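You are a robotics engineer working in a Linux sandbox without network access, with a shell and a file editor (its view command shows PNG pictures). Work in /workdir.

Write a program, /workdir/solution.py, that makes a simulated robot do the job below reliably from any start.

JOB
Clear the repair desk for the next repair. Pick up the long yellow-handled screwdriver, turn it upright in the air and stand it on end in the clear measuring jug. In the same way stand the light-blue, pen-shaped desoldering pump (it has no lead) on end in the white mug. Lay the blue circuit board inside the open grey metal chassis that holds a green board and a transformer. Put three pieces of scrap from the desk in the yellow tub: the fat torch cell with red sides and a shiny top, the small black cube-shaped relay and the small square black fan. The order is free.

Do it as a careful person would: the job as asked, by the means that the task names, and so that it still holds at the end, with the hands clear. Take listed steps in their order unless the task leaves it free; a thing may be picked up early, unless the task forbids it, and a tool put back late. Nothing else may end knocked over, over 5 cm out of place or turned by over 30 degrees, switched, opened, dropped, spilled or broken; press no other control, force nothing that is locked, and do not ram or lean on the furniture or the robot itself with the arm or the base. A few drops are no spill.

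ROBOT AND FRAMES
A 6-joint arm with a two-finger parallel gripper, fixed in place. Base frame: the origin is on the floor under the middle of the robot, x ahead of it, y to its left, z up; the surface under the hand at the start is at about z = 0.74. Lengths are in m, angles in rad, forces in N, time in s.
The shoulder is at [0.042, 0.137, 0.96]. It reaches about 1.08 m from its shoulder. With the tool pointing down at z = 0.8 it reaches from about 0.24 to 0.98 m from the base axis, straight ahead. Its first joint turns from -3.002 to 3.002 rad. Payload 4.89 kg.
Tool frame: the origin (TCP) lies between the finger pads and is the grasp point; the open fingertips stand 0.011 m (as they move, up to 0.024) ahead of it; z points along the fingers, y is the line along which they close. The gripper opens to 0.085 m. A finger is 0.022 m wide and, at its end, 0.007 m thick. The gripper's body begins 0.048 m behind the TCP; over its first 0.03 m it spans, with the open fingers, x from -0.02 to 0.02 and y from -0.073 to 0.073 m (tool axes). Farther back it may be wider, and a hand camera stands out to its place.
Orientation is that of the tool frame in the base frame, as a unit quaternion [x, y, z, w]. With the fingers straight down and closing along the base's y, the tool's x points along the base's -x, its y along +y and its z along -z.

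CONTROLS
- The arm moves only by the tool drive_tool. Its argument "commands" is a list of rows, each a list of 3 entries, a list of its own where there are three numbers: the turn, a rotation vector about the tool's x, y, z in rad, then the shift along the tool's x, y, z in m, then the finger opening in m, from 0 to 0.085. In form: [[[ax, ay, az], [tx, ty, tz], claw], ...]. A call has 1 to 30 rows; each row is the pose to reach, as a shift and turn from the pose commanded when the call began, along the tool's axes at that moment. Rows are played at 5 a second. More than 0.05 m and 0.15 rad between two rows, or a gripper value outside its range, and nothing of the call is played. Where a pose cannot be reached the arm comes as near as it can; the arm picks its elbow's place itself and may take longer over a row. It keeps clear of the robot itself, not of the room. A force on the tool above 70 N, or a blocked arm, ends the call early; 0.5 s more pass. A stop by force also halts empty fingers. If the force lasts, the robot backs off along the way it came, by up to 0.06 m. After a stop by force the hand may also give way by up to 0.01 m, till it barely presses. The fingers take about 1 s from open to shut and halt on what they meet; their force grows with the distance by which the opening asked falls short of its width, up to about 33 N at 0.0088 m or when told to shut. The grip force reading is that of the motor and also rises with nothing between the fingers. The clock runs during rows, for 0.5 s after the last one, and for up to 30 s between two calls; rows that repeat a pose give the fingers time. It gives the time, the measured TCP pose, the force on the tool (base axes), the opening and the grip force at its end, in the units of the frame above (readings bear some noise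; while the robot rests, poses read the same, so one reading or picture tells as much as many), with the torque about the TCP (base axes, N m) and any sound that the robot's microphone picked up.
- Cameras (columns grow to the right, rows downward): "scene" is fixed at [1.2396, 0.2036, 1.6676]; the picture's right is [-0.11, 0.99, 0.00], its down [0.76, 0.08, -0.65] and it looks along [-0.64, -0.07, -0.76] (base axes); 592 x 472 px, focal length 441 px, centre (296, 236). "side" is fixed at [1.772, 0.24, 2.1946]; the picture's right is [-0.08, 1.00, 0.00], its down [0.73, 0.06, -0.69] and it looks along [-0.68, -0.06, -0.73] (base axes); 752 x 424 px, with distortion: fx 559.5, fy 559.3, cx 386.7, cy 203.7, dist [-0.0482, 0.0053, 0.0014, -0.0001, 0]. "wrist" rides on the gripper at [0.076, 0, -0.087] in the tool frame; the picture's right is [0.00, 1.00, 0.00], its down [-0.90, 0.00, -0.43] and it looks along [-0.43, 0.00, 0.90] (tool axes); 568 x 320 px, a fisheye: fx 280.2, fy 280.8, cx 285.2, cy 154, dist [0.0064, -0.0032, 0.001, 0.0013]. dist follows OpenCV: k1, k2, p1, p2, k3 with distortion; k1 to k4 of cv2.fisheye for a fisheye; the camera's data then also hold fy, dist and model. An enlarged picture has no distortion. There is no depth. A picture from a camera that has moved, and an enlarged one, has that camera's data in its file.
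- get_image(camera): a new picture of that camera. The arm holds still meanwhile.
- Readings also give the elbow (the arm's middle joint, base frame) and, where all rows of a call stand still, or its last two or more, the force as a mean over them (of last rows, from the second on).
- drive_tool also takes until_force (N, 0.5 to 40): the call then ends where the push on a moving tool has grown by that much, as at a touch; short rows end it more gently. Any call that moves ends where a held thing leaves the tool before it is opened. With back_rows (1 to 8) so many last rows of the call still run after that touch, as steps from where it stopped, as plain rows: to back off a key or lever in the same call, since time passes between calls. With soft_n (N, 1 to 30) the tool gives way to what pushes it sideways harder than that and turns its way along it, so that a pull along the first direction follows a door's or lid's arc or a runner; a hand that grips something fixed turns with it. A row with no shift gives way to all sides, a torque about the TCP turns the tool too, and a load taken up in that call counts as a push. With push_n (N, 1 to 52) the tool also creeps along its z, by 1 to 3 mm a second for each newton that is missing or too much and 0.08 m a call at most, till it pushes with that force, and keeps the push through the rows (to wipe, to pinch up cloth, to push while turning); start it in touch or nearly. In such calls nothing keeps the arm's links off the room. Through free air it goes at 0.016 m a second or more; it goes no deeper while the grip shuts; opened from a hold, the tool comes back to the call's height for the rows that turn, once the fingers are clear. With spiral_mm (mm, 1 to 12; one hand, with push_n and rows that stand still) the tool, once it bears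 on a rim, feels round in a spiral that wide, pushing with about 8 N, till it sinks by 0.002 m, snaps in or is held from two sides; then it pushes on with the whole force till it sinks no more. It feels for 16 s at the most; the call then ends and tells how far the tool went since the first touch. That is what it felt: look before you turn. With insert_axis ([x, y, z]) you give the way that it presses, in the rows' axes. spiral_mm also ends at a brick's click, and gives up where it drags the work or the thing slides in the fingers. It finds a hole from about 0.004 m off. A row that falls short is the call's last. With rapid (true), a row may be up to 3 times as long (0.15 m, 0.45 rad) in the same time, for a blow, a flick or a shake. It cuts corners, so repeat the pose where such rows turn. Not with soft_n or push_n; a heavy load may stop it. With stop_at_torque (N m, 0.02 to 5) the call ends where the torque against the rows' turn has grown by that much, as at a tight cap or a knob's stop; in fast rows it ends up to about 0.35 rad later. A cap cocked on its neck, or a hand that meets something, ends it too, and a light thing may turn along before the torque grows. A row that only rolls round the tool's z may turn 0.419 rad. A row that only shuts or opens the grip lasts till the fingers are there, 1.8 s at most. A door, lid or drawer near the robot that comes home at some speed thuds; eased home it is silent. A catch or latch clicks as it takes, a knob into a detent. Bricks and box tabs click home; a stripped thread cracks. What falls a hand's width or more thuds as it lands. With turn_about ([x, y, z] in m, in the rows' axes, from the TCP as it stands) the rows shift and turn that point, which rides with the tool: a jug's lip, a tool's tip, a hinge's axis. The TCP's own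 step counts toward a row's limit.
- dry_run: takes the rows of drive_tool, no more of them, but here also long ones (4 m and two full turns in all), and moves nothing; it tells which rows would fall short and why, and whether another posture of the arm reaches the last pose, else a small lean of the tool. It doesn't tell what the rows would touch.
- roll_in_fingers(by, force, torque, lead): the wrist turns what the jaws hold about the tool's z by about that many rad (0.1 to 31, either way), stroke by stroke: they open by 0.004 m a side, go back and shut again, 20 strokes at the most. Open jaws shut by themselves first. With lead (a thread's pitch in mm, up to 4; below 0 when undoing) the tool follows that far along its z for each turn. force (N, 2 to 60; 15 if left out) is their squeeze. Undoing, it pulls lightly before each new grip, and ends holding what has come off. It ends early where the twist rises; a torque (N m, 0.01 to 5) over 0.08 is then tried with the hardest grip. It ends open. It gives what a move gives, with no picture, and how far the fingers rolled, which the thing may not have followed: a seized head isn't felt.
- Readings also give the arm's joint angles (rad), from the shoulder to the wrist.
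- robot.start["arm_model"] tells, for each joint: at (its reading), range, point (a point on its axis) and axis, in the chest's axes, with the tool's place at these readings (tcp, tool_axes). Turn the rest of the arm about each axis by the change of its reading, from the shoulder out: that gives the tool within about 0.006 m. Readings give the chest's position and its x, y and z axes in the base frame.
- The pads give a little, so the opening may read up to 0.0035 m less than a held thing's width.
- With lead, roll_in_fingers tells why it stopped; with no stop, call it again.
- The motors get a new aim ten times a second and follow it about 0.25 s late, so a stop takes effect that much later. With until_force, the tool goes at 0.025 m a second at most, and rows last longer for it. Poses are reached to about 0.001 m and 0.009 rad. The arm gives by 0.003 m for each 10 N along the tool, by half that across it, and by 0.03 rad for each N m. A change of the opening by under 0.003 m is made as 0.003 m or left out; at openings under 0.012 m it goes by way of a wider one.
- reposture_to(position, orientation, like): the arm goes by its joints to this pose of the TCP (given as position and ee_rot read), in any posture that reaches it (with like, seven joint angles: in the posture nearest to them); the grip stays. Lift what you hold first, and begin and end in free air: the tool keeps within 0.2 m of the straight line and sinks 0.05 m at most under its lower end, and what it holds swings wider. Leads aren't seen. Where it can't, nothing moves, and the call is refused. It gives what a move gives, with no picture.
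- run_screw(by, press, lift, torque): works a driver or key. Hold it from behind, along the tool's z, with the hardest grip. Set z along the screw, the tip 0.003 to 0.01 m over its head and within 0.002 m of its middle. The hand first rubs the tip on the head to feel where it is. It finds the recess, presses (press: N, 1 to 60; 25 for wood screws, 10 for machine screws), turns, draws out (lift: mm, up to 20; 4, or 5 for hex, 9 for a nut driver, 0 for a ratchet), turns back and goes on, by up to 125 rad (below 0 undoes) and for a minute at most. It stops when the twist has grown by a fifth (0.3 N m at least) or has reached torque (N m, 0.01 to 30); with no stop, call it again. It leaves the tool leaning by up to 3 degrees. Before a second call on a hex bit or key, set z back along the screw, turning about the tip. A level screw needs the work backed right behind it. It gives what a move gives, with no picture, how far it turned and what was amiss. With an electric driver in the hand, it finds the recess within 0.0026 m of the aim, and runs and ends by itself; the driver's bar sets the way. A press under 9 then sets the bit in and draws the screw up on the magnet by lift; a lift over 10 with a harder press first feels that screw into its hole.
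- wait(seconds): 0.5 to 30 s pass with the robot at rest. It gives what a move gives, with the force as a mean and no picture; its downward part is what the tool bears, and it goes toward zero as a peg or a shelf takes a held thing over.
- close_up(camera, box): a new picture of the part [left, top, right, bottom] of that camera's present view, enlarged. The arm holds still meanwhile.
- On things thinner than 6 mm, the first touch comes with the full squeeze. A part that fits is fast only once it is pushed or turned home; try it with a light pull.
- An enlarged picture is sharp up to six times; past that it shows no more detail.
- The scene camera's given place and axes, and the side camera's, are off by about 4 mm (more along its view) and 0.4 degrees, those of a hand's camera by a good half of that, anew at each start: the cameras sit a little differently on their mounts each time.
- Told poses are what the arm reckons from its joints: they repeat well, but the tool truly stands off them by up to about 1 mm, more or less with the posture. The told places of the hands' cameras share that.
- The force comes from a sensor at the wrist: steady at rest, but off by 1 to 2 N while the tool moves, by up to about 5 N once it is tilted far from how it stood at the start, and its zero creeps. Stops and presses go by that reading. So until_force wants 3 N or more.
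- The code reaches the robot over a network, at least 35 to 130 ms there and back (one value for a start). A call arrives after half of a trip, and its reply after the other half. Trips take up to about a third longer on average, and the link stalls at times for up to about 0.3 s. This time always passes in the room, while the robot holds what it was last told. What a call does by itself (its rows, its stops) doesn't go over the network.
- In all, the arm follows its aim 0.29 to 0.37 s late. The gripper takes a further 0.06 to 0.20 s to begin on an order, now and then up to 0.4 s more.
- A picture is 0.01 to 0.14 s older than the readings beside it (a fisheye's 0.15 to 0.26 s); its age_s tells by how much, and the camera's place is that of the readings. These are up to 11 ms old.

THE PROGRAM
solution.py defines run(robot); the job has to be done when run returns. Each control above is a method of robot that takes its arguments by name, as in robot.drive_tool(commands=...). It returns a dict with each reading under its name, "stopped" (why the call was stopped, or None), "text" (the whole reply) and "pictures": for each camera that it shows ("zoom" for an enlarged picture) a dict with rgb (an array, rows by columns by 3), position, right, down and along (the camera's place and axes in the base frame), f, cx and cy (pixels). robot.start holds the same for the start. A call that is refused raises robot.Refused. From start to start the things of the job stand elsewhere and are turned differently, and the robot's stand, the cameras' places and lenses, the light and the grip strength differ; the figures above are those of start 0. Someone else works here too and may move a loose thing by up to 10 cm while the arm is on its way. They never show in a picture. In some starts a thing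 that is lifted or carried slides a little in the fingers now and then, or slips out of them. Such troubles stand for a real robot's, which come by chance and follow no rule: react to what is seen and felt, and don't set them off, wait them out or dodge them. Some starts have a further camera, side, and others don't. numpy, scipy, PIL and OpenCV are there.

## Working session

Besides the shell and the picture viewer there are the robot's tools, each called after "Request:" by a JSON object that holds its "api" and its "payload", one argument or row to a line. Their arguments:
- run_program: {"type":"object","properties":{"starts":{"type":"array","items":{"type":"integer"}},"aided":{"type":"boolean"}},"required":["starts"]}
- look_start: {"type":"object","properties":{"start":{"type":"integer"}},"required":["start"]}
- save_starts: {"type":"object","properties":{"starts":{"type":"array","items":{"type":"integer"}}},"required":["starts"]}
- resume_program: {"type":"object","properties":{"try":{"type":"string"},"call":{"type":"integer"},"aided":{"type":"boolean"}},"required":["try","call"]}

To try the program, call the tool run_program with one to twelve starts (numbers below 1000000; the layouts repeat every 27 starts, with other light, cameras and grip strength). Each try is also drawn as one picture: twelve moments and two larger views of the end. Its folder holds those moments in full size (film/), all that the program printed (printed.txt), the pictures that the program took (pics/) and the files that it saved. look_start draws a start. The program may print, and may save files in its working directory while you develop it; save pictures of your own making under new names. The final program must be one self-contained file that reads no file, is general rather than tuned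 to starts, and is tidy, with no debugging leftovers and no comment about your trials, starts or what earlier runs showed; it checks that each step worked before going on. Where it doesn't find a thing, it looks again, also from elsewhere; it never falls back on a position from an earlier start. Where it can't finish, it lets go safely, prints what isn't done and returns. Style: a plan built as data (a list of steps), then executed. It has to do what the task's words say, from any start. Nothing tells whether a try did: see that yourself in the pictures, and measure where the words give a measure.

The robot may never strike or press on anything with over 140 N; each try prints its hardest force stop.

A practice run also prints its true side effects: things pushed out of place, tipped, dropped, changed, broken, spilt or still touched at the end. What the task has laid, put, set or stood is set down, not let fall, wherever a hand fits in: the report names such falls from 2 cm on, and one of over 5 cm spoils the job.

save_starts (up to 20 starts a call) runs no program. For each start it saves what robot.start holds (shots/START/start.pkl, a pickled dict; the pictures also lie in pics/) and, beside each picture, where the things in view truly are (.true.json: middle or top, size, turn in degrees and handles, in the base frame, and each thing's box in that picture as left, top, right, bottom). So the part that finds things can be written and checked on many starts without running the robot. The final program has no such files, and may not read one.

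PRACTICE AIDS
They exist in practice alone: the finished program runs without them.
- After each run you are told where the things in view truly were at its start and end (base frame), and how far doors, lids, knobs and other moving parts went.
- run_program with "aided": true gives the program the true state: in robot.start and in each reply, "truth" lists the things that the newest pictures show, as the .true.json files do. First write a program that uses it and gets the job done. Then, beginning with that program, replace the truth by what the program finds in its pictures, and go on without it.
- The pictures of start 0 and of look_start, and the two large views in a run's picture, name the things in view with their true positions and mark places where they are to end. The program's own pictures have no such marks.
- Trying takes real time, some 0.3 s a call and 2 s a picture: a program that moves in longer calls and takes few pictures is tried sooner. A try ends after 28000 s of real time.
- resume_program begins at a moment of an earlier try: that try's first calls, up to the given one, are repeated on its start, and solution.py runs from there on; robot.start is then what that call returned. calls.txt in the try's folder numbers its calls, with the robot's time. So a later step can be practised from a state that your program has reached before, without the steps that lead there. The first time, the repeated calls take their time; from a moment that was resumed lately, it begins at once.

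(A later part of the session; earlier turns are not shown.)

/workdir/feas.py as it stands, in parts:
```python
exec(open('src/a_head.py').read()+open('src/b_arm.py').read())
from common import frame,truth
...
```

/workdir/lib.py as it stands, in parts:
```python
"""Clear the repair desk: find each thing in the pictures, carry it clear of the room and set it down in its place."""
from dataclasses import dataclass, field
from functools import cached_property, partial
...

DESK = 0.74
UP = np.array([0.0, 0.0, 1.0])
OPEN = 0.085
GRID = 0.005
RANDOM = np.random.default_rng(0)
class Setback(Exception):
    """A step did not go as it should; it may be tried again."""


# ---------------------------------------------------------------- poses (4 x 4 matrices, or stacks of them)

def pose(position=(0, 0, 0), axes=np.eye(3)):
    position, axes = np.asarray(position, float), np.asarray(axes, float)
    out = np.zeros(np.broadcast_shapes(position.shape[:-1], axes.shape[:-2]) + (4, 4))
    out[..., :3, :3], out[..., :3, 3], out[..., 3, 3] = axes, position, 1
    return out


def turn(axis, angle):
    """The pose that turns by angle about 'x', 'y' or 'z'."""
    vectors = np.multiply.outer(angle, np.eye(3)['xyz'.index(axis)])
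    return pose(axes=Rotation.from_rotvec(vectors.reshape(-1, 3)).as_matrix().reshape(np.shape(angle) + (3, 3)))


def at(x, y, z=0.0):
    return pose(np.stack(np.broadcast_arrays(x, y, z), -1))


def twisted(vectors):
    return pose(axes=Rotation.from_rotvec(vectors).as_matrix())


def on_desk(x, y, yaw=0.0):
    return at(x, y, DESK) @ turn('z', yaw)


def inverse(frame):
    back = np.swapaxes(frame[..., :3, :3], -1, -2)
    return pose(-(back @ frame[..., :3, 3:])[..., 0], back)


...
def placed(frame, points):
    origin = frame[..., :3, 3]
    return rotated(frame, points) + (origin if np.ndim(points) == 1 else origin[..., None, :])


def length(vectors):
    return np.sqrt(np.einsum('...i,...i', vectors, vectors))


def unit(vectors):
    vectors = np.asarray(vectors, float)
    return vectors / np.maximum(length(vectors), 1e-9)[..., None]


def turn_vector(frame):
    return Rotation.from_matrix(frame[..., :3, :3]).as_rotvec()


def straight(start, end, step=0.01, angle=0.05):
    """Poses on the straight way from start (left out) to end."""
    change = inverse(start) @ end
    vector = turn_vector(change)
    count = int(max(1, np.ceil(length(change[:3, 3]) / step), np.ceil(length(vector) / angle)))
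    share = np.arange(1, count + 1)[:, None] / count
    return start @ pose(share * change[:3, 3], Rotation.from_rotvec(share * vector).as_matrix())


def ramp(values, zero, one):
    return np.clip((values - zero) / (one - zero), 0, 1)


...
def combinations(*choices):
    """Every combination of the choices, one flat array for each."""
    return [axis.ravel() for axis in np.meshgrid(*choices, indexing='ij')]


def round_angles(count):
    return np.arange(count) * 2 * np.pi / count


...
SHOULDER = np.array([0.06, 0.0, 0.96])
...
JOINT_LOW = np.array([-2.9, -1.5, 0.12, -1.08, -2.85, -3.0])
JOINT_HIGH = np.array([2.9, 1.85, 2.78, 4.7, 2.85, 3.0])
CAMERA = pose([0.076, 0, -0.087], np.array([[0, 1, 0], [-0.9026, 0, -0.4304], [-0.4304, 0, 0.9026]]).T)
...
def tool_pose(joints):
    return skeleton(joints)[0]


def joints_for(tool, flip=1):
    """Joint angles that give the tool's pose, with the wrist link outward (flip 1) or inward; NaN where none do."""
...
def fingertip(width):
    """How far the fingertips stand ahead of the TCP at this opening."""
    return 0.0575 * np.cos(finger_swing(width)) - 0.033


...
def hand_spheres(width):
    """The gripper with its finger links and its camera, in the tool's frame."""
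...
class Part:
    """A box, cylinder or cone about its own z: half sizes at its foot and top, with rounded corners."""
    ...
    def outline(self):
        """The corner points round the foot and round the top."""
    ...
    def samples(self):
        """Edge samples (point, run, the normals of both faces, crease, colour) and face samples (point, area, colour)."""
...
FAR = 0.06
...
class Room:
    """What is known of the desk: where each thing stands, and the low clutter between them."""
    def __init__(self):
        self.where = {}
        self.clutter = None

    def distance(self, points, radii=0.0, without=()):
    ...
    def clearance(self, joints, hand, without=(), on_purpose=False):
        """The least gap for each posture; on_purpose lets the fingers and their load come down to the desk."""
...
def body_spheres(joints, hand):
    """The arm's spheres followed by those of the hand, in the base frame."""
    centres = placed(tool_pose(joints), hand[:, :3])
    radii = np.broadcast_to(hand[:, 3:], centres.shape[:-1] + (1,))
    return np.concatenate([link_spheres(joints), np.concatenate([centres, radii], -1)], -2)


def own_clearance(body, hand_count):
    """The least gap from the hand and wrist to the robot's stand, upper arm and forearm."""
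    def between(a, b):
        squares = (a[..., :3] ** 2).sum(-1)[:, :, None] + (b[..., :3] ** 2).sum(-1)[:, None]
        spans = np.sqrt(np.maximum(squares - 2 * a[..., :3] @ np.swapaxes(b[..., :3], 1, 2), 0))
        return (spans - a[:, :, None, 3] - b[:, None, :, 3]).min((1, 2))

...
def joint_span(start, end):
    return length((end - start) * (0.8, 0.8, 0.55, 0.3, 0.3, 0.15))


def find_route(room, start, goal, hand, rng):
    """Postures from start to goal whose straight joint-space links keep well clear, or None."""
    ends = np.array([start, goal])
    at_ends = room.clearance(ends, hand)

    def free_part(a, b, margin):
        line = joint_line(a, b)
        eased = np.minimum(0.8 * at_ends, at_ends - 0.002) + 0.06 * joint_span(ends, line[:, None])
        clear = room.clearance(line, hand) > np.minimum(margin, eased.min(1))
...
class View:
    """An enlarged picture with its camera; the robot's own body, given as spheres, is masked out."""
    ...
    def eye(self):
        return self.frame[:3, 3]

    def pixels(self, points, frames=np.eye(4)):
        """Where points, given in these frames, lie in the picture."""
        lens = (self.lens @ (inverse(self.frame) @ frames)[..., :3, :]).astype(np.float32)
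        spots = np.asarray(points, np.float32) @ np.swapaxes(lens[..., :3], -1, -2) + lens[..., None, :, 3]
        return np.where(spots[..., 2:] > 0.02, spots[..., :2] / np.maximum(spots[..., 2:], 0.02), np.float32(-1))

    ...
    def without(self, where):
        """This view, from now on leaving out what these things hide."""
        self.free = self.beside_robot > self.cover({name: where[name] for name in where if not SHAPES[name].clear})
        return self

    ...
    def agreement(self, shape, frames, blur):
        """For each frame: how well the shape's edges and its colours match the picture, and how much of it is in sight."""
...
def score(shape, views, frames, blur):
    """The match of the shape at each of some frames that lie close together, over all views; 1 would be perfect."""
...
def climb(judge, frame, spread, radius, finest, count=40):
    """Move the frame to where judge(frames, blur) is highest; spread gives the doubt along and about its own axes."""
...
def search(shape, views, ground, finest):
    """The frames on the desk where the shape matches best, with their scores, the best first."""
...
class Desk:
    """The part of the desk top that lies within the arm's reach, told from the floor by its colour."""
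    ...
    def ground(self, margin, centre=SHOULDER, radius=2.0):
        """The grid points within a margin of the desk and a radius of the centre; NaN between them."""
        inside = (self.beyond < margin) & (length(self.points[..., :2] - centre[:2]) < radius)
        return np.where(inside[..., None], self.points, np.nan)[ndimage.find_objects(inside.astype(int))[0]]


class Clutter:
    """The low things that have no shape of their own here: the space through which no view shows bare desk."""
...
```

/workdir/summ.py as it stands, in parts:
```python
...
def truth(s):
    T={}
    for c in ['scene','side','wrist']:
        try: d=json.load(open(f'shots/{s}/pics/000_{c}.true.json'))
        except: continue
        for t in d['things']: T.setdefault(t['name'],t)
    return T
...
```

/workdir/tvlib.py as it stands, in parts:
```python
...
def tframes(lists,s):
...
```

View /workdir/v/a.png

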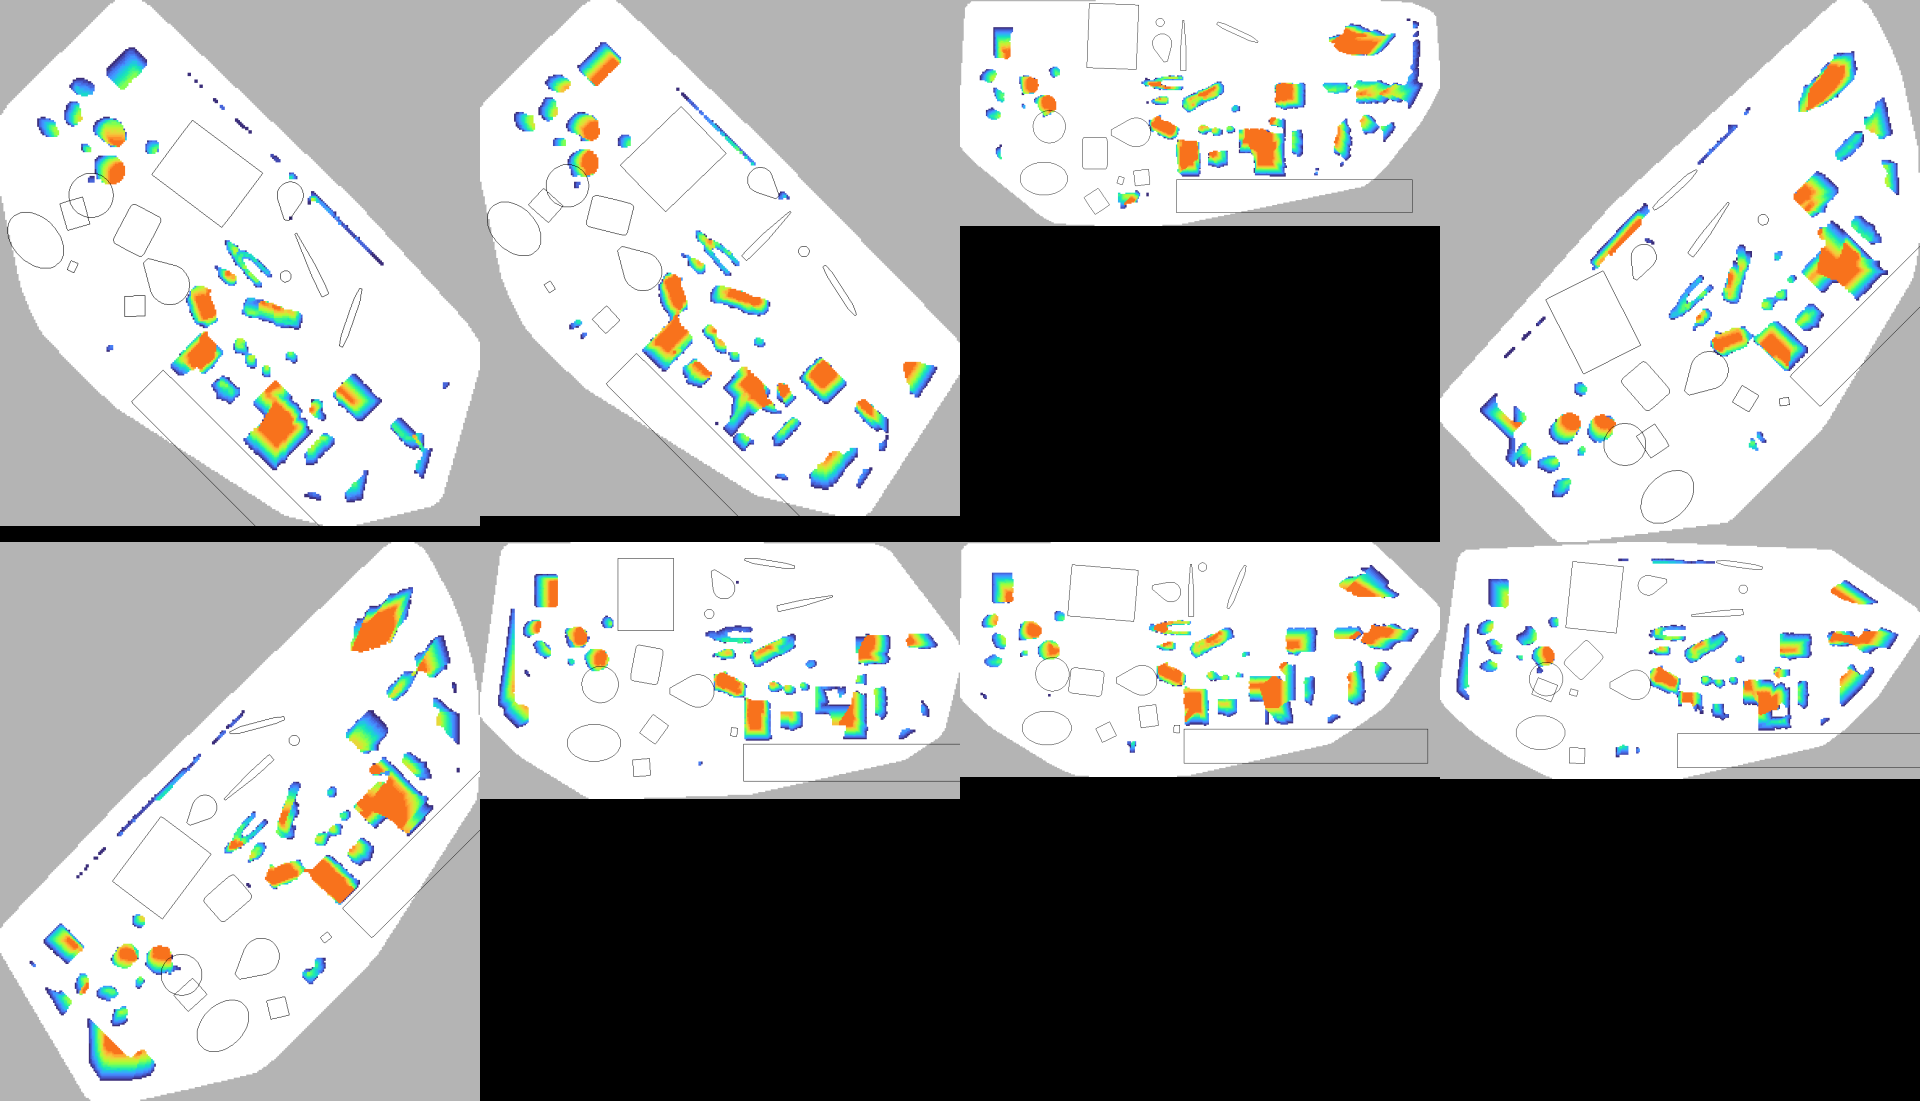

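```bash
cd /workdir && cat > src/d_shapes.py <<'E'
@dataclass
class Grip:
    """A way to hold a thing: the point between the pads, the width there and the hand's turns about the thing's z."""
    spot: tuple
    width: float
    yaws: tuple = (0.0,)
    lowest: float = 0.004
    pitch: float = 0.0
    cost: float = 0.0


class Shape:
    """A thing as a set of parts, the first of them its main body, with sample points on its edges and faces."""

    def __init__(self, *parts, symmetry=1, clear=False, floor=0.0, grips=()):
        self.parts, self.symmetry, self.clear, self.floor, self.grips = parts, symmetry, clear, floor, grips
        self.corners = np.concatenate([np.concatenate(part.outline()) for part in parts])
        self.middle = (self.corners.min(0) + self.corners.max(0)) / 2
        self.half = np.ptp(self.corners, axis=0) / 2
        self.radius = length(self.half)
        edges, faces, drawn = [], [(np.zeros(3), np.zeros(3), 0)], [part for part in parts if part.weight]
        for part in drawn:
            own_edges, own_faces = part.samples()
            beside = np.array([point + 0.001 * second for point, _, _, second, _, _ in own_edges])
            gaps = np.min([other.distance(beside) for other in drawn], 0)
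            edges += [edge for edge, gap in zip(own_edges, gaps) if gap > 0.0007]
            faces += own_faces
        self.edges, self.faces = ([np.array(column) for column in zip(*rows)] for rows in (edges, faces))

    @cached_property
    def rim(self):
        """The top edge of the main body alone."""
        rim = Shape(self.parts[0])
        rim.edges = [column[rim.edges[3][:, 2] > 0.99] for column in rim.edges]
        return rim

    @cached_property
    def skin(self):
        """Points, about 8 mm apart, along all edges."""
        rings = [part.outline() for part in self.parts]
        points = np.concatenate([np.linspace(a, b, 30).reshape(-1, 3) for foot, top in rings
                                 for a, b in ((foot, np.roll(foot, 1, 0)), (top, np.roll(top, 1, 0)), (foot, top))])
        return points[np.unique(np.round(points / 0.008), axis=0, return_index=True)[1]]


def lying(height):
    """The frame of a round part that lies along x."""
    return at(0, 0, height) @ turn('y', np.pi / 2)


ACROSS = (np.pi / 2,)
SHAPES = {
    'lamp': Shape(
        Part(0.066, (0.245, 0.277), 'yellow', top=0.0625, rounding=1),
        Part(0.0625, (0.277, 0.303), 'yellow', top=0.051, rounding=1),
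        Part(0.051, (0.303, 0.329), 'yellow', top=0.035, rounding=1),
        Part(0.035, (0.329, 0.394), 'yellow', top=0.027, rounding=1),
        Part(0.012, (0.394, 0.43), rounding=1, weight=0),
        Part((0.035, 0.03), (0.03, 0.36), top=(0.09, 0.13), frame=lying(0.365), weight=0), symmetry=0),
    'steam cleaner': Shape(
        Part((0.097, 0.067), (0, 0.25), 'slate', top=(0.083, 0.057), rounding=1),
        Part((0.083, 0.057), (0.25, 0.322), 'slate', top=(0.05, 0.035), rounding=1),
        Part((0.028, 0.07), (0.04, 0.2), weight=0), symmetry=2),
    'cabinet': Shape(
        Part((0.15, 0.0665), (0, 0.304), 'wood'),
        Part((0.327, 0.0665), (0, 0.304), 'wood', frame=at(0.477, 0), weight=0.25),
        Part((0.45, 0.085), (0.14, 0.34), frame=at(0.327, 0), weight=0)),
    'tub': Shape(
        Part((0.062, 0.047), (0, 0.08), 'yellow', top=(0.065, 0.05), rounding=0.2, wall=0.003),
        symmetry=2, floor=0.003),
    'chassis': Shape(
        Part((0.065, 0.06), (0.008, 0.01), 'green', frame=at(-0.05, -0.018)),
        Part((0.0015, 0.1), (0, 0.047), 'slate', frame=at(-0.1285, 0)),
        Part((0.0015, 0.1), (0, 0.047), 'slate', frame=at(0.1285, 0)),
        Part((0.127, 0.003), (0, 0.047), 'slate', frame=at(0, 0.096)),
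        Part((0.035, 0.0145), (0.004, 0.064), 'slate', frame=at(0.074, 0.032)),
        Part((0.024, 0.031), (0.012, 0.052), frame=at(0.073, 0.031), weight=0),
        Part((0.049, 0.02), (0, 0.008), frame=at(0.074, 0.032), weight=0),
        Part((0.055, 0.04), (0.01, 0.024), frame=at(-0.051, -0.017), weight=0),
        *[Part(0.0045, (0, 0.04), 'slate', frame=at(x, -0.094)) for x in (-0.11, -0.06, 0.018, 0.097)], floor=0.003),
    'mug': Shape(
        Part(0.038, (0, 0.095), top=0.039, rounding=1, wall=0.004),
        Part(0.035, (0.094, 0.095), rounding=1, wall=0.0001, weight=0.5),
        Part((0.004, 0.007), (0.034, 0.066), frame=at(0.071, 0)),
        Part((0.015, 0.007), (0.072, 0.08), frame=at(0.054, 0), weight=3),
        Part((0.02, 0.008), (0.018, 0.083), frame=at(0.057, 0), weight=0), floor=0.007),
    'jug': Shape(
        Part(0.047, (0, 0.145), top=0.059, rounding=1, wall=0.003),
        Part(0.045, (0.001, 0.004), rounding=1, wall=0.0001),
        Part((0.006, 0.011), (0.026, 0.135), frame=at(0.094, 0)),
        Part((0.02, 0.011), (0.125, 0.138), frame=at(0.077, 0)),
        Part((0.002, 0.004), (0.11, 0.145), top=(0.008, 0.02), frame=at(-0.063, 0), weight=0),
        clear=True, floor=0.004),
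    'board': Shape(
        Part((0.0405, 0.034), (0, 0.002), 'blue'),
        Part((0.007, 0.009), (0.002, 0.015), 'slate', frame=at(0.027, 0.014)),
        Part((0.0025, 0.0085), (0.002, 0.012), lid='white', frame=at(-0.0285, -0.001), weight=2),
        Part((0.0345, 0.022), (0.002, 0.015), frame=at(-0.001, 0.004), weight=0),
        grips=(Grip((0, 0.004, 0.009), 0.044), Grip((-0.001, 0.004, 0.009), 0.069, ACROSS, cost=0.3))),
    'fan': Shape(
        Part(0.029, (0, 0.02), 'black', rounding=1),
        Part(0.009, (0.018, 0.0205), lid='white', rounding=1, weight=3),
        *[Part(0.004, (0, 0.02), 'black', frame=at(x, y)) for x in (-0.026, 0.026) for y in (-0.026, 0.026)],
        symmetry=4, grips=(Grip((0, 0, 0.014), 0.059, (0.0, np.pi / 2), lowest=0.009),)),
    'relay': Shape(
        Part((0.0145, 0.011), (0, 0.024), 'black'),
        Part((0.022, 0.002), (0.002, 0.004), weight=0), symmetry=2,
        grips=(Grip((0, 0, 0.015), 0.022, lowest=0.007), Grip((0, 0, 0.015), 0.029, ACROSS, lowest=0.008, cost=0.1))),
    'cell': Shape(
        Part(0.0165, (0, 0.06), 'red', lid='white', rounding=1), symmetry=0,
        grips=(Grip((0, 0, 0.047), 0.033, round_angles(16)[:8], lowest=0.033),)),
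    'screwdriver': Shape(
        Part(0.0113, (-0.101, -0.01), 'yellow', rounding=1, frame=lying(0.0105)),
        Part(0.003, (-0.01, 0.101), rounding=1, frame=lying(0.0105)),
        grips=(Grip((-0.079, 0, 0.0105), 0.023, lowest=0.003, pitch=0.8),)),
    'pump': Shape(
        Part(0.0095, (-0.06, 0.06), 'cyan', rounding=1, frame=lying(0.0095)),
        Part(0.005, (-0.09, -0.06), 'black', rounding=1, frame=lying(0.0095)),
        Part(0.003, (0.06, 0.09), 'white', rounding=1, frame=lying(0.0095)),
        grips=(Grip((-0.038, 0, 0.0095), 0.019, lowest=0.003, pitch=0.8),)),
}
FIXTURES = ('lamp', 'steam cleaner', 'cabinet')


E
cat > src/i_poses.py <<'E'

# ---------------------------------------------------------------- choosing poses

BACK_OFF = 0.07


def with_load(width, name, held):
    """The spheres of the hand and of the thing that it holds."""
    points = placed(held, SHAPES[name].skin)
    return np.concatenate([hand_spheres(width), np.c_[points, np.full(len(points), 0.001)]])


def awkwardness(joints):
    """A cost for postures close to a joint's end or to a stretched arm; infinite for those out of reach."""
    spare = np.minimum(joints - JOINT_LOW, JOINT_HIGH - joints)
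    cost = ramp(spare, 0.3, 0).max(-1) ** 2 + ramp(np.abs(np.sin(joints[..., 4])), 0.55, 0.3) ** 2
    return np.nan_to_num(cost, nan=np.inf)


def tightness(gaps, wanted):
    return np.maximum(1 - gaps / wanted, 0) ** 2


def survey_postures(desk, count=12):
    """Postures high over the desk from which the hand's camera sees all of it several times."""
    points = desk.points[::4, ::4][desk.beyond[::4, ::4] < 0]
    outward = unit((points - SHOULDER) * (1, 1, 0))
    points = np.concatenate([points, (points + 0.15 * outward + 0.12 * UP)[length(points - SHOULDER) > 0.75]])
    ring, heading = combinations(np.arange(4), np.radians(np.arange(-130, 131, 10) + RANDOM.uniform(-5, 5)))
    reach, tilt = np.array([0.43, 0.56, 0.66, 0.64])[ring], np.array([-0.42, -0.2, 0.0, 0.3])[ring]
    tools = pose(SHOULDER) @ turn('z', heading) @ at(reach, 0, HIGH - SHOULDER[2]) @ turn('y', np.pi - tilt)
    joints = joints_for(tools)
    free = Room().clearance(joints, hand_spheres(OPEN)) > 0.02
    local = placed(inverse(tools @ CAMERA), points)
    across, down = local[..., 0] / local[..., 2], local[..., 1] / local[..., 2]
    seen = (local[..., 2] > 0) & (np.abs(across) < 0.55) & (down > -0.55) & (down < 0.15)
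    wanted, chosen = 1 / (1 + (length(points - points.mean(0)) / 0.5) ** 4), []
    while len(chosen) < count and free.any():
        chosen.append(np.argmax((seen @ wanted + 1) * free))
        wanted[seen[chosen[-1]]] *= 0.45
        free &= length(tools[:, :3, 3] - tools[chosen[-1], :3, 3]) > 0.11
    return joints[sorted(chosen, key=lambda k: heading[k])]


def look_postures(room, name, joints, hand, earlier):
    """Postures, the best first, that give the hand's camera a clear view of a thing, unlike the earlier views."""
    shape, count = SHAPES[name], 2500
    middle, distance = placed(room.where[name], shape.middle), RANDOM.uniform(0.22, 0.42, count) + shape.radius
    slant, (heading, roll) = RANDOM.uniform(0.1, 0.9, count), RANDOM.uniform(-np.pi, np.pi, (2, count))
    cameras = (pose(middle) @ turn('z', heading) @ turn('y', np.pi - slant) @ at(0, 0, -distance) @ turn('z', roll)
               @ turn('x', RANDOM.uniform(-0.25, -0.12, count)) @ turn('y', RANDOM.normal(0, 0.12, count)))
    postures = joints_for(cameras @ inverse(CAMERA))
    own, aim = placed(inverse(CAMERA), hand[:, :3]), unit(placed(inverse(cameras), middle))
    beside = np.arccos(np.clip(aim @ unit(own).T, -1, 1)) - hand[:, 3] / length(own)
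    cost = (0.7 * joint_span(postures, joints) + awkwardness(postures) + np.abs(slant - 0.35) + distance
            + 2 * tightness(beside[:, own[:, 2] > 0.05].min(1), 0.8 * shape.radius / distance) + np.abs(aim[:, 0]))
    for view in earlier:
        cost += 2 * ramp(length(unit(view.eye - middle) - unit(cameras[:, :3, 3] - middle)), 0.6, 0.1)
    best = np.argsort(cost)[:400]
    rays = middle + (cameras[best, None, :3, 3] - middle) * np.linspace(0.15, 1, 25)[:, None]
    hidden = tightness(room.distance(rays, without=(name, 'clutter', *room.contents(name))).min(1), 0.05)
    gaps = room.clearance(postures[best], hand)
    order = np.argsort(cost[best] + 3 * hidden + 3 * tightness(gaps, 0.045))
    return postures[best[order[gaps[order] > 0.02]]]


@dataclass
class Grasp:
    """The tool's pose in the frame of the thing, and the opening with which it comes."""
    tool: np.ndarray
    width: float
    opening: float
    cost: float


def grasps(room, name):
    """The ways in which the hand can take a thing where it now is, the best first."""
    found = []
    for grip in SHAPES[name].grips:
        pitches = np.arange(-0.2, 1.11, 0.1) if grip.pitch else np.arange(-1, 1.01, 0.125)
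        yaw, pitch, roll, flip = combinations(grip.yaws, pitches, (-0.3, -0.15, 0, 0.15, 0.3), (0, np.pi))
        tools = pose(grip.spot) @ turn('z', yaw) @ turn('x', roll) @ turn('y', np.pi - pitch) @ turn('z', flip)
        for play in (0.012, 0.006):
            opening = min(OPEN, grip.width + 2 * play)
            _, _, (x, y, z, height), _ = np.moveaxis(room.where[name] @ tools, 0, -1)
            over = min(grip.spot[2], height[0] - DESK) - grip.lowest
            bite = (over - 0.011 * np.abs(x) - (opening / 2 + 0.005) * np.abs(y)) / np.maximum(-z, 0.1)
            cost = grip.cost + 0.8 * (pitch - grip.pitch) ** 2 + 2 * np.abs(roll) + 40 * (0.012 - play)
            poses = tools @ at(0, 0, bite - fingertip(grip.width))
            usable = (z < -0.35) & (np.abs(y) * opening < 0.0145 + np.abs(y[roll == 0]).min() * opening)
            for back, hand in ((0, hand_spheres(opening)), (0.03, hand_spheres(opening)), (BACK_OFF, hand_spheres(opening))):
                joints = joints_for(room.where[name] @ poses[usable] @ at(0, 0, -back))
                gaps = room.clearance(joints, hand, (name, 'clutter'), True)
                loose = room.clearance(joints, hand, room.where, True)
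                cost[usable] += awkwardness(joints) / 2 + tightness(gaps, 0.022) + 0.6 * tightness(loose, 0.014)
                usable[usable] = gaps > 0.003
            found += [Grasp(poses[k], grip.width, opening, cost[k]) for k in np.flatnonzero(usable)]
    return sorted(found, key=lambda grasp: grasp.cost)


@dataclass
class Placing:
    """The thing's poses in the frame of its container: over it, down in it, and where it is let go."""
    over: np.ndarray
    down: np.ndarray
    release: np.ndarray
    play: float
    cost: float


def lay(room, step, held, width, thorough=True):
    """The lowest place in the container to which the hand can lower the thing and where it can open."""
    shape, box, frame, play = SHAPES[step.thing], SHAPES[step.into], room.where[step.into], 0.004
    hand = with_load(min(OPEN, width + 2 * play), step.thing, held)

    def judge(spots, _=None, raised=(0, 0.025, 0.055, 0.1)):
        corners = placed(spots, shape.corners)
        low, middle = corners[..., 2].min(1) - box.floor, placed(spots, shape.middle)[:, 2] - box.floor
        fall, tilt = middle - shape.middle[2], np.arccos(np.clip(spots[:, 2, 2], -1, 1))
        cost = (30 * fall + 60 * np.maximum(fall - 0.016, 0) + 300 * np.maximum(-low, 0) + step.level * tilt ** 2
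                + 500 * np.maximum((np.abs(corners[..., :2]) - box.half[:2]).max((1, 2)), 0))
        gaps = np.full(len(spots), FAR)
        for height in raised:
            some = gaps > -0.006
            joints = joints_for(frame @ at(0, 0, height) @ spots[some] @ inverse(held))
            gaps[some] = np.minimum(gaps[some], room.clearance(joints, hand, (step.thing,), True) - 0.03 * height)
            cost[some] += np.minimum(awkwardness(joints), 9) / len(raised)
        return -cost - 2.5 * tightness(gaps, 0.009) - 0.3 * tightness(gaps, 0.02)

    count = 6000 if thorough else 2500
    level = turn('z', RANDOM.uniform(-np.pi, np.pi, count))
    lean = np.cross((level @ inverse(held))[:, :3, 2], -UP) * RANDOM.uniform(0, 1, (count, 1))
    turned = twisted(lean + RANDOM.normal(0, 0.08, (count, 3))) @ level
    corners = placed(turned, shape.corners)
    x, y = (RANDOM.uniform(0, 1, (count, 2)) * (2 * box.half[:2] - 0.012 - np.ptp(corners[..., :2], axis=1))
            - box.half[:2] + 0.006 - corners[..., :2].min(1)).T
    spots = at(x, y, box.floor - corners[..., 2].min(1) + RANDOM.uniform(0, 0.2, count) ** 2) @ turned
    spots = spots[~np.isnan(joints_for(frame @ spots @ inverse(held))[:, 0])]
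    spots = spots[room.distance(placed(frame @ spots, shape.skin), without=(step.thing,)).min(1) > 0.002][:count // 7]
    if not len(spots):
        return None
    marks = judge(spots, raised=(0, 0.055))
    best = [(spots[k], marks[k]) for k in np.argsort(-marks)[:4]]
    if thorough:
        best = [climb(judge, spot, [0.005] * 3 + [0.12] * 3, 0.08, 0.002, 24) for spot, _ in best]
    spot, mark = max(best, key=itemgetter(1))
    return Placing(at(0, 0, 0.1) @ spot, spot, spot, play, -mark)


def stand(room, step, held, width, thorough=True):
    """The best turn of the hand for standing a rod, tip down, in the middle of a vessel and leaning it on the rim."""
    rod, vessel, play = SHAPES[step.thing], SHAPES[step.into], 0.009
    wall, depth = vessel.parts[0], vessel.parts[0].span[1] - vessel.floor
    slope = np.arctan((wall.top[0] - wall.wall - 1.04 * rod.parts[0].foot[0]) / depth)
    spin, lean = combinations(round_angles(48 if thorough else 24), (-slope, slope))
    closing = inverse(held)[:3, 1]
    tip_down = turn('y', np.pi / 2) @ turn('x', -np.arctan2(closing[2], closing[1])) @ at(-rod.half[0], 0, -rod.middle[2])
    foot = at(0, 0, vessel.floor) @ turn('z', spin)
    down, release = foot @ tip_down, foot @ turn('y', lean) @ tip_down
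    over, cost, gaps = at(0, 0, depth + 0.035) @ down, 0.0, FAR
    for spots, back in ((over, 0), (at(0, 0, depth / 2) @ down, 0), (down, 0), (release, 0), (release, BACK_OFF)):
        joints = joints_for(room.where[step.into] @ spots @ inverse(held) @ at(0, 0, -back))
        gaps = np.minimum(gaps, room.clearance(joints, hand_spheres(width + 2 * play), (step.thing,)))
        far = room.clearance(joints, hand_spheres(width + 2 * play), (step.thing, step.into))
        cost = cost + awkwardness(joints) / 3 + 0.3 * tightness(far, 0.045) + 0.01 * np.abs(np.nan_to_num(joints[:, 5]))
    cost += 2 * tightness(gaps, 0.008)
    k = np.argmin(cost)
    return Placing(over[k], down[k], release[k], play, cost[k]) if gaps[k] > -0.002 else None

E
cat > src/j_work.py <<'E'

# ---------------------------------------------------------------- looking

SEEN, SURE = 0.33, 0.55


class Scout:
    """Keeps the picture of the room up to date, moving the hand's camera to where it sees best."""

    def __init__(self, hand, room):
        self.hand, self.room, self.desk, self.scene_shift = hand, room, None, np.eye(4)
        self.overview = View(hand.robot.start['pictures']['scene'], np.zeros((0, 4)))

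    def wrist_view(self):
        rows, columns = self.hand.robot.start['pictures']['wrist']['rgb'].shape[:2]
        return self.hand.view('wrist', ((columns - rows) / 2, 0, (columns + rows) / 2, rows))

    def scene_views(self, points):
        """The fixed camera's view round these points, if it has one."""
        spots, size = self.overview.pixels(points), np.array(self.overview.free.shape[::-1])
        low, high = np.maximum(spots.min(0) - 25, 0), np.minimum(spots.max(0) + 25, size)
        if (high - low).min() < 40:
            return []
        view = self.hand.view('scene', (*low, *high))
        view.frame = self.scene_shift @ view.frame
        return [view]

    def sweep(self):
        """Views of the whole desk by the hand's camera and by the fixed one."""
        desk = self.desk or Desk([self.overview])
        postures, wrist = survey_postures(desk), []
        self.hand.rise()
        for joints in postures[::1 if self.hand.joints[0] < postures[:, 0].mean() else -1]:
            with suppress(Blocked):
                self.hand.go(joints)
                wrist.append(self.wrist_view())
        points = desk.points[desk.beyond < 0.1]
        spots = self.overview.pixels(points)
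        quarter = (spots > np.median(spots, 0)) @ (1, 2)
        return wrist, [view for k in np.unique(quarter) for view in self.scene_views(points[quarter == k])]

    def survey(self):
        """Find everything: the things of the job, the tall fixtures and the clutter between them."""
        wrist, scene = self.sweep()
        self.desk, where = Desk(wrist + scene), self.room.where
        self.locate(('tub', 'chassis', 'mug', 'screwdriver', 'pump'), wrist)
        self.align(scene)
        self.locate((*FIXTURES, 'jug', 'board', 'cell', 'fan', 'relay'), wrist + scene)
        if 'lamp' in where:
            x, y, _ = where['lamp'][:3, 3] - self.desk.points[self.desk.beyond < 0].mean(0)
            where['lamp'] = where['lamp'] @ turn('z', np.arctan2(y, x))
        self.room.clutter = Clutter(wrist + scene, self.desk, where)
        dump('survey', self)  # DEV

    def locate(self, names, views):
        for name in names:
            for frame in self.candidates(name, views)[:1]:
                self.room.where[name] = frame

    def candidates(self, name, views):
        """Where on the whole desk the thing may be, the likeliest place first."""
        others = {other: frame for other, frame in self.room.where.items() if other != name}
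        found = search(SHAPES[name], [view.without(others) for view in views],
                       self.desk.ground(0.25 if name in FIXTURES else 0.04), 0.002)
        note('cand', name, [(f[:2, 3], m) for f, m in found[:3]])  # DEV
        return [frame for frame, mark in found if mark > 0.2]

    def align(self, scene):
        """Shift the fixed camera so that it sees the things where the hand's camera found them."""
        where = self.room.where
        middle = pose(self.desk.points[self.desk.beyond < 0].mean(0))

        def judge(frames, blur):
            return sum(score(SHAPES[name], scene, frames @ inverse(middle) @ where[name], blur) for name in where)

        if where and scene:
            self.scene_shift = middle @ inverse(climb(judge, middle, (0.008, 0.008, 0.002, 0, 0, 0.004), 0.6, 0.002)[0])
            for view in scene:
                view.frame = self.scene_shift @ view.frame

    def look_at(self, name, earlier):
        for joints in look_postures(self.room, name, self.hand.joints, self.hand.spheres(), earlier)[:3]:
            with suppress(Blocked):
                self.hand.go(joints)
                return [self.wrist_view().without(self.hand.carried())]
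        return []

    def look_near(self, name, radius):
        """Look for a thing round its last known place, from up to three sides; returns the views that show it."""
        views = []
        for needed in (SURE + 0.05, SURE - 0.08, SURE - 0.13):
            views += self.look_at(name, views)
            found = search(SHAPES[name], views, self.desk.ground(2.0, self.room.where[name][:3, 3], radius), 0.0012)
            note('near', name, len(views), [(f[:2, 3], m) for f, m in found[:2]])  # DEV
            if found and found[0][1] > needed:
                far = length(found[0][0][:3, 3] - self.room.where[name][:3, 3]) > 0.04
                self.room.move(name, found[0][0])
                return self.look_near(name, 0.035) if far else views
        return []

    def inspect(self, name, radius=0.13):
        """Find out exactly where a thing is, over the whole desk if need be; returns the views that show it."""
        views = self.look_near(name, radius) if name in self.room.where else []
        if views:
            return views
        for frame in self.candidates(name, sum(self.sweep(), []))[:3]:
            self.room.move(name, frame)
            views = self.look_near(name, 0.04)
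            if views:
                return views
        raise Setback(f'the {name} is not to be found')

    def track(self, name, views):
        """Correct a thing's place a little from these views; False if they show that it is no longer there."""
        shape, frame = SHAPES[name], self.room.where[name]
        sights = [view.agreement(shape, frame[None], 0.002)[2][0] for view in views]
        views = [view for view, sight in zip(views, sights) if sight > 0.3][:1]
        if not views:
            note('track', name, 'unseen', sights)  # DEV
            return True
        found, mark = climb(partial(score, shape, views), frame, (0.002, 0.002, 0, 0, 0, 0.02 * bool(shape.symmetry)),
                            shape.radius, 0.001)
        note('track', name, sights, (found - frame)[:2, 3] * 1000, mark)  # DEV
        if mark > SEEN and length(views[0].eye - frame[:3, 3]) < 0.6:
            self.room.move(name, found)
        return mark > SEEN

    def fit_load(self, views):
        """Correct how the held thing sits in the fingers; returns how far that moved any point of it."""
        hand = self.hand
        shape, tool = SHAPES[hand.load], hand.measured

        def judge(tools, blur):
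            return score(shape, views, tools @ hand.held, blur) - 2 * length(tools[:, :3, 3] - tool[:3, 3])

        found, mark = max((climb(judge, tool, doubt * np.array([0.003, 0.0003, 0.003, 0.02, 0.06, 0.02]),
                                 2 * shape.radius, 0.001, 60) for doubt in (1, 4)), key=itemgetter(1))
        change = length(placed(found @ hand.held, shape.corners) - placed(tool @ hand.held, shape.corners)).max()
        note('load', hand.load, (inverse(tool) @ found)[:3, 3] * 1000, turn_vector(inverse(tool) @ found), mark, hand.width)  # DEV
        if mark < SEEN:
            return 0.0
        hand.held = inverse(tool) @ found @ hand.held
        return change


# ---------------------------------------------------------------- the steps

class Worker:
    """Carries out the steps of the plan, checking each move by sight and touch."""

    def __init__(self, robot):
        self.room = Room()
        self.hand = Hand(robot, self.room)
        self.scout = Scout(self.hand, self.room)
        self.failed, self.taken_at = [], None

    def choose_grasp(self, step):
        """The best grasp with which the thing can also be set down in its place."""
        frame, tried, best = self.room.where[step.thing], [], (None, np.inf)
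        for grasp in grasps(self.room, step.thing):
            if len(tried) >= (4 if best[1] < 4 else 14) or grasp.cost > best[1]:
                break
            if any(length(turn_vector(inverse(other) @ grasp.tool)) < 0.28 for other in tried):
                continue
            tried.append(grasp.tool)
            placing = step.manner(self.room, step, inverse(grasp.tool), grasp.width, thorough=False)
            again = sum(np.abs(frame @ grasp.tool - tool).max() < 0.15 for tool in self.failed)
            way = 0.15 * joint_span(self.hand.joints, joints_for(frame @ grasp.tool))
            note('  grasp', (frame @ grasp.tool)[2, :3], grasp.opening, grasp.cost, placing and placing.cost)  # DEV
            if placing:
                best = min(best, (grasp, grasp.cost + 0.6 * placing.cost + again + way), key=itemgetter(1))
        if best[0] is None:
            raise Setback(f'the hand has no room to take the {step.thing}')
        return best[0]

    def pick_up(self, step):
        hand, room, name = self.hand, self.room, step.thing
        self.scout.inspect(name)
        grasp = self.choose_grasp(step)
        hand.grip(grasp.opening)
        hand.go(joints_for(room.where[name] @ grasp.tool @ at(0, 0, -BACK_OFF)))
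        start = hand.aim
        try:
            for back in (0.03, 0.0, None):
                if not self.scout.track(name, [self.scout.wrist_view()]):
                    raise Setback(f'the {name} has been moved')
                target = room.where[name] @ grasp.tool
                if back is not None and hand.feel_towards(target @ at(0, 0, -back)) > 0.004:
                    self.failed.append(target)
                    raise Setback(f'the fingers met something on the way to the {name}')
            hand.grip(0)
            note('shut', name, hand.width, hand.reading['contact_force'])  # DEV
            if abs(hand.width - grasp.width) > 0.009:
                self.failed.append(target)
                raise Setback(f'the fingers did not close on the {name}')
        except Setback:
            hand.grip(grasp.opening)
            hand.glide(start)
            raise
        self.taken_at = hand.aim
        hand.take(name)
        hand.glide(hand.aim @ at(0, 0, -BACK_OFF), 0.008)

    def check_load(self, step, spot=None):
        """See how the thing sits in the hand and whether its container is still there; True if nothing changed much."""
        hand, room, scout = self.hand, self.room, self.scout
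        before, views = room.where[step.into], [scout.wrist_view()]
        if step.manner is stand:
            points = placed(hand.carried()[step.thing], SHAPES[step.thing].corners)
            if spot is not None:
                points = np.concatenate([points, placed(before, SHAPES[step.into].corners)])
            views += scout.scene_views(points)
        change = scout.fit_load(views)
        if spot is not None and not scout.track(step.into, [view.without(hand.carried()) for view in views]):
            return None
        return change + length(room.where[step.into][:3, 3] - before[:3, 3])

    def set_down(self, step):
        hand, room = self.hand, self.room

        def tool(spot):
            return room.where[step.into] @ spot @ inverse(hand.held)

        self.check_load(step)
        for _ in range(5):
            placing = step.manner(room, step, hand.held, hand.width)
            if placing is None or placing.cost > 8:
                raise Setback(f'the hand has no room to set the {step.thing} down in the {step.into}')
            note('placing', placing.cost, placing.release[:3, 3], placing.release[2, :3], tool(placing.release)[2, :3])  # DEV
            hand.go(joints_for(tool(placing.over)))
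            change = self.check_load(step, placing.over)
            if change is None:
                self.scout.inspect(step.into)
            if change is None or change > (0.02 if step.manner is stand else 0.007):
                continue
            hand.glide(tool(placing.over))
            short = hand.feel_towards(at(0, 0, -0.012) @ tool(placing.down)) - 0.012
            note('down', short, hand.reading['contact_force'])  # DEV
            if short < 0.012 and self.scout.track(step.into, [self.scout.wrist_view().without(hand.carried())]):
                break
            hand.glide(tool(placing.over))
            self.scout.inspect(step.into)
        else:
            raise Setback(f'the {step.thing} does not go into the {step.into}')
        if step.manner is stand:
            hand.glide(at(0, 0, short + 0.001) @ tool(placing.release), 0.005, about=hand.held @ at(SHAPES[step.thing].half[0], 0))
        hand.let_go(placing.play)
        room.inside[step.thing] = step.into
        hand.glide(hand.aim @ at(0, 0, -BACK_OFF) if step.manner is stand else at(0, 0, 0.1) @ hand.aim, 0.008)

    def is_done(self, step):
        """Look into the container: is the thing in it, and upright if it was stood there?"""
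        room, shape = self.room, SHAPES[step.thing]
        self.hand.grip(OPEN)
        views = self.scout.inspect(step.into)
        found, mark = max((climb(partial(score, shape, views), room.where[step.thing], [doubt] * 3 + [15 * doubt] * 3,
                                 shape.radius, 0.0015, 80) for doubt in (0.003, 0.012)), key=itemgetter(1))
        local = inverse(room.where[step.into]) @ found
        note('done?', step.thing, mark, local[:3, 3], local[2, :3])  # DEV
        room.where[step.thing] = found
        return mark > 0.25

    def carry_out(self, step):
        self.scout.inspect(step.into)
        self.pick_up(step)
        self.set_down(step)
        if not self.is_done(step):
            raise Setback(f'the {step.thing} is not seen in the {step.into}')


@dataclass(frozen=True)
class Step:
    thing: str
    into: str
    manner: object
    level: float = 1.0


PLAN = [
    Step('board', 'chassis', lay, level=3.0),
    Step('fan', 'tub', lay),
    Step('relay', 'tub', lay),
    Step('cell', 'tub', lay, level=10.0),
    Step('screwdriver', 'jug', stand),
    Step('pump', 'mug', stand),
]


def run(robot):
    worker = Worker(robot)
    worker.scout.survey()
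    for step in PLAN:
        for _ in range(3):
            try:
                worker.carry_out(step)
                break
            except Setback as setback:
                print(step.thing, setback)
                note('SETBACK', setback)  # DEV
                if worker.hand.load:
                    return
E
python3 - <<'E'
s=open('src/a_head.py').read()
s=s.replace("from dataclasses","from contextlib import suppress\nfrom dataclasses").replace("DESK = 0.74\n","DESK = 0.74\nHIGH = 1.25\n")
s=s.replace('''it may be tried again."""
''','''it may be tried again."""


class Blocked(Setback):
    """There is no clear way to a posture."""
''')
open('src/a_head.py','w').write(s)
s=open('src/e_plan.py').read()
s=s.replace('''        self.where = {}
        self.clutter = None
''','''        self.where, self.inside, self.clutter = {}, {}, None

    def contents(self, name):
        return [thing for thing, container in self.inside.items() if container == name]

    def move(self, name, frame):
        """Note a thing's new place, turned as little as its symmetry allows; what is in it goes along."""
        old = self.where.get(name, frame)
        alike = frame @ turn('z', round_angles(max(1, SHAPES[name].symmetry)))
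        self.where[name] = alike[np.argmax(alike[:, :3, 0] @ old[:3, 0])]
        for thing in self.contents(name):
            self.where[thing] = self.where[name] @ inverse(old) @ self.where[thing]
''')
s=s.replace("def find_route(room, start, goal, hand, rng)","def find_route(room, start, goal, hand)").replace("rng.","RANDOM.")
s=s.replace("""        twist = Rotation.from_rotvec(RANDOM.normal(0, RANDOM.choice([0.1, 0.3]), 3)).as_matrix()
        return joints_for(pose(shift) @ tool @ pose(axes=twist))""","""        return joints_for(pose(shift) @ tool @ twisted(RANDOM.normal(0, RANDOM.choice([0.1, 0.3]), 3)))""")
open('src/e_plan.py','w').write(s)
E
git init -q . 2>/dev/null; mv src/f_hand.py src/old_hand.txt; cat > src/i_zhand.py <<'E'

# ---------------------------------------------------------------- driving the robot

class Hand:
    """The robot's controls, in terms of poses in the base frame; load names what it holds, and held tells how."""

    def __init__(self, robot, room):
        self.robot, self.room, self.reading = robot, room, robot.start
        self.aim, self.order, self.load, self.held = self.measured, OPEN, None, None

    @property
    def measured(self):
        return pose(self.reading['position'], Rotation.from_quat(self.reading['ee_rot']).as_matrix())

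    @property
    def joints(self):
        return np.delete(self.reading['joint angles'], 2)

    @property
    def width(self):
        return float(np.clip(self.reading['grip_width'], 0, OPEN))

    def spheres(self):
        return with_load(self.width, self.load, self.held) if self.load else hand_spheres(self.width)

    def carried(self):
        return {self.load: self.measured @ self.held} if self.load else {}

    def view(self, camera, box):
        reply = self.robot.close_up(camera=camera, box=[int(value) for value in box])
        shot_taken(camera, self, reply)  # DEV
        return View(reply['pictures']['zoom'], body_spheres(self.joints, hand_spheres(self.width)))

    def drive(self, poses, **options):
        """Play the poses as rows; returns why the robot stopped early, or None."""
        for batch in np.array_split(np.asarray(poses), -(-len(poses) // 30)):
            change = inverse(self.aim) @ batch
            rows = [[vector.tolist(), shift.tolist(), self.order]
                    for vector, shift in zip(turn_vector(change), change[:, :3, 3])]
            self.reading = self.robot.drive_tool(commands=rows, **options)
            self.aim, why = batch[-1], self.reading['stopped']
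            if why or length(self.aim[:3, 3] - self.measured[:3, 3]) > 0.012:
                self.aim, why = self.measured, why or 'the arm fell short'
                note('stop', self.reading['t'], why[:70], self.reading['contact_force'])  # DEV
            if self.load and (self.width < 0.003 or 'left the tool' in (why or '')):
                name, frame = self.carried().popitem()
                self.room.where[name], self.load = on_desk(*frame[:2, 3], np.arctan2(frame[1, 0], frame[0, 0])), None
                raise Setback(f'the {name} slipped out of the fingers')
            if why:
                return why
        return None

    def go(self, joints):
        """Go to a posture by a way that keeps clear of the room, slowing down at each bend."""
        route = None if np.isnan(joints[0]) else find_route(self.room, self.joints, joints, self.spheres())
        if route is None:
            raise Blocked('the arm has no clear way')
        poses = []
        for start, end in zip(route, route[1:]):
            line = tool_pose(np.linspace(start, end, 200))
            change = inverse(line[:-1]) @ line[1:]
            rows = np.cumsum(np.maximum(length(change[:, :3, 3]) / 0.04, length(turn_vector(change)) / 0.12) + 1e-6)
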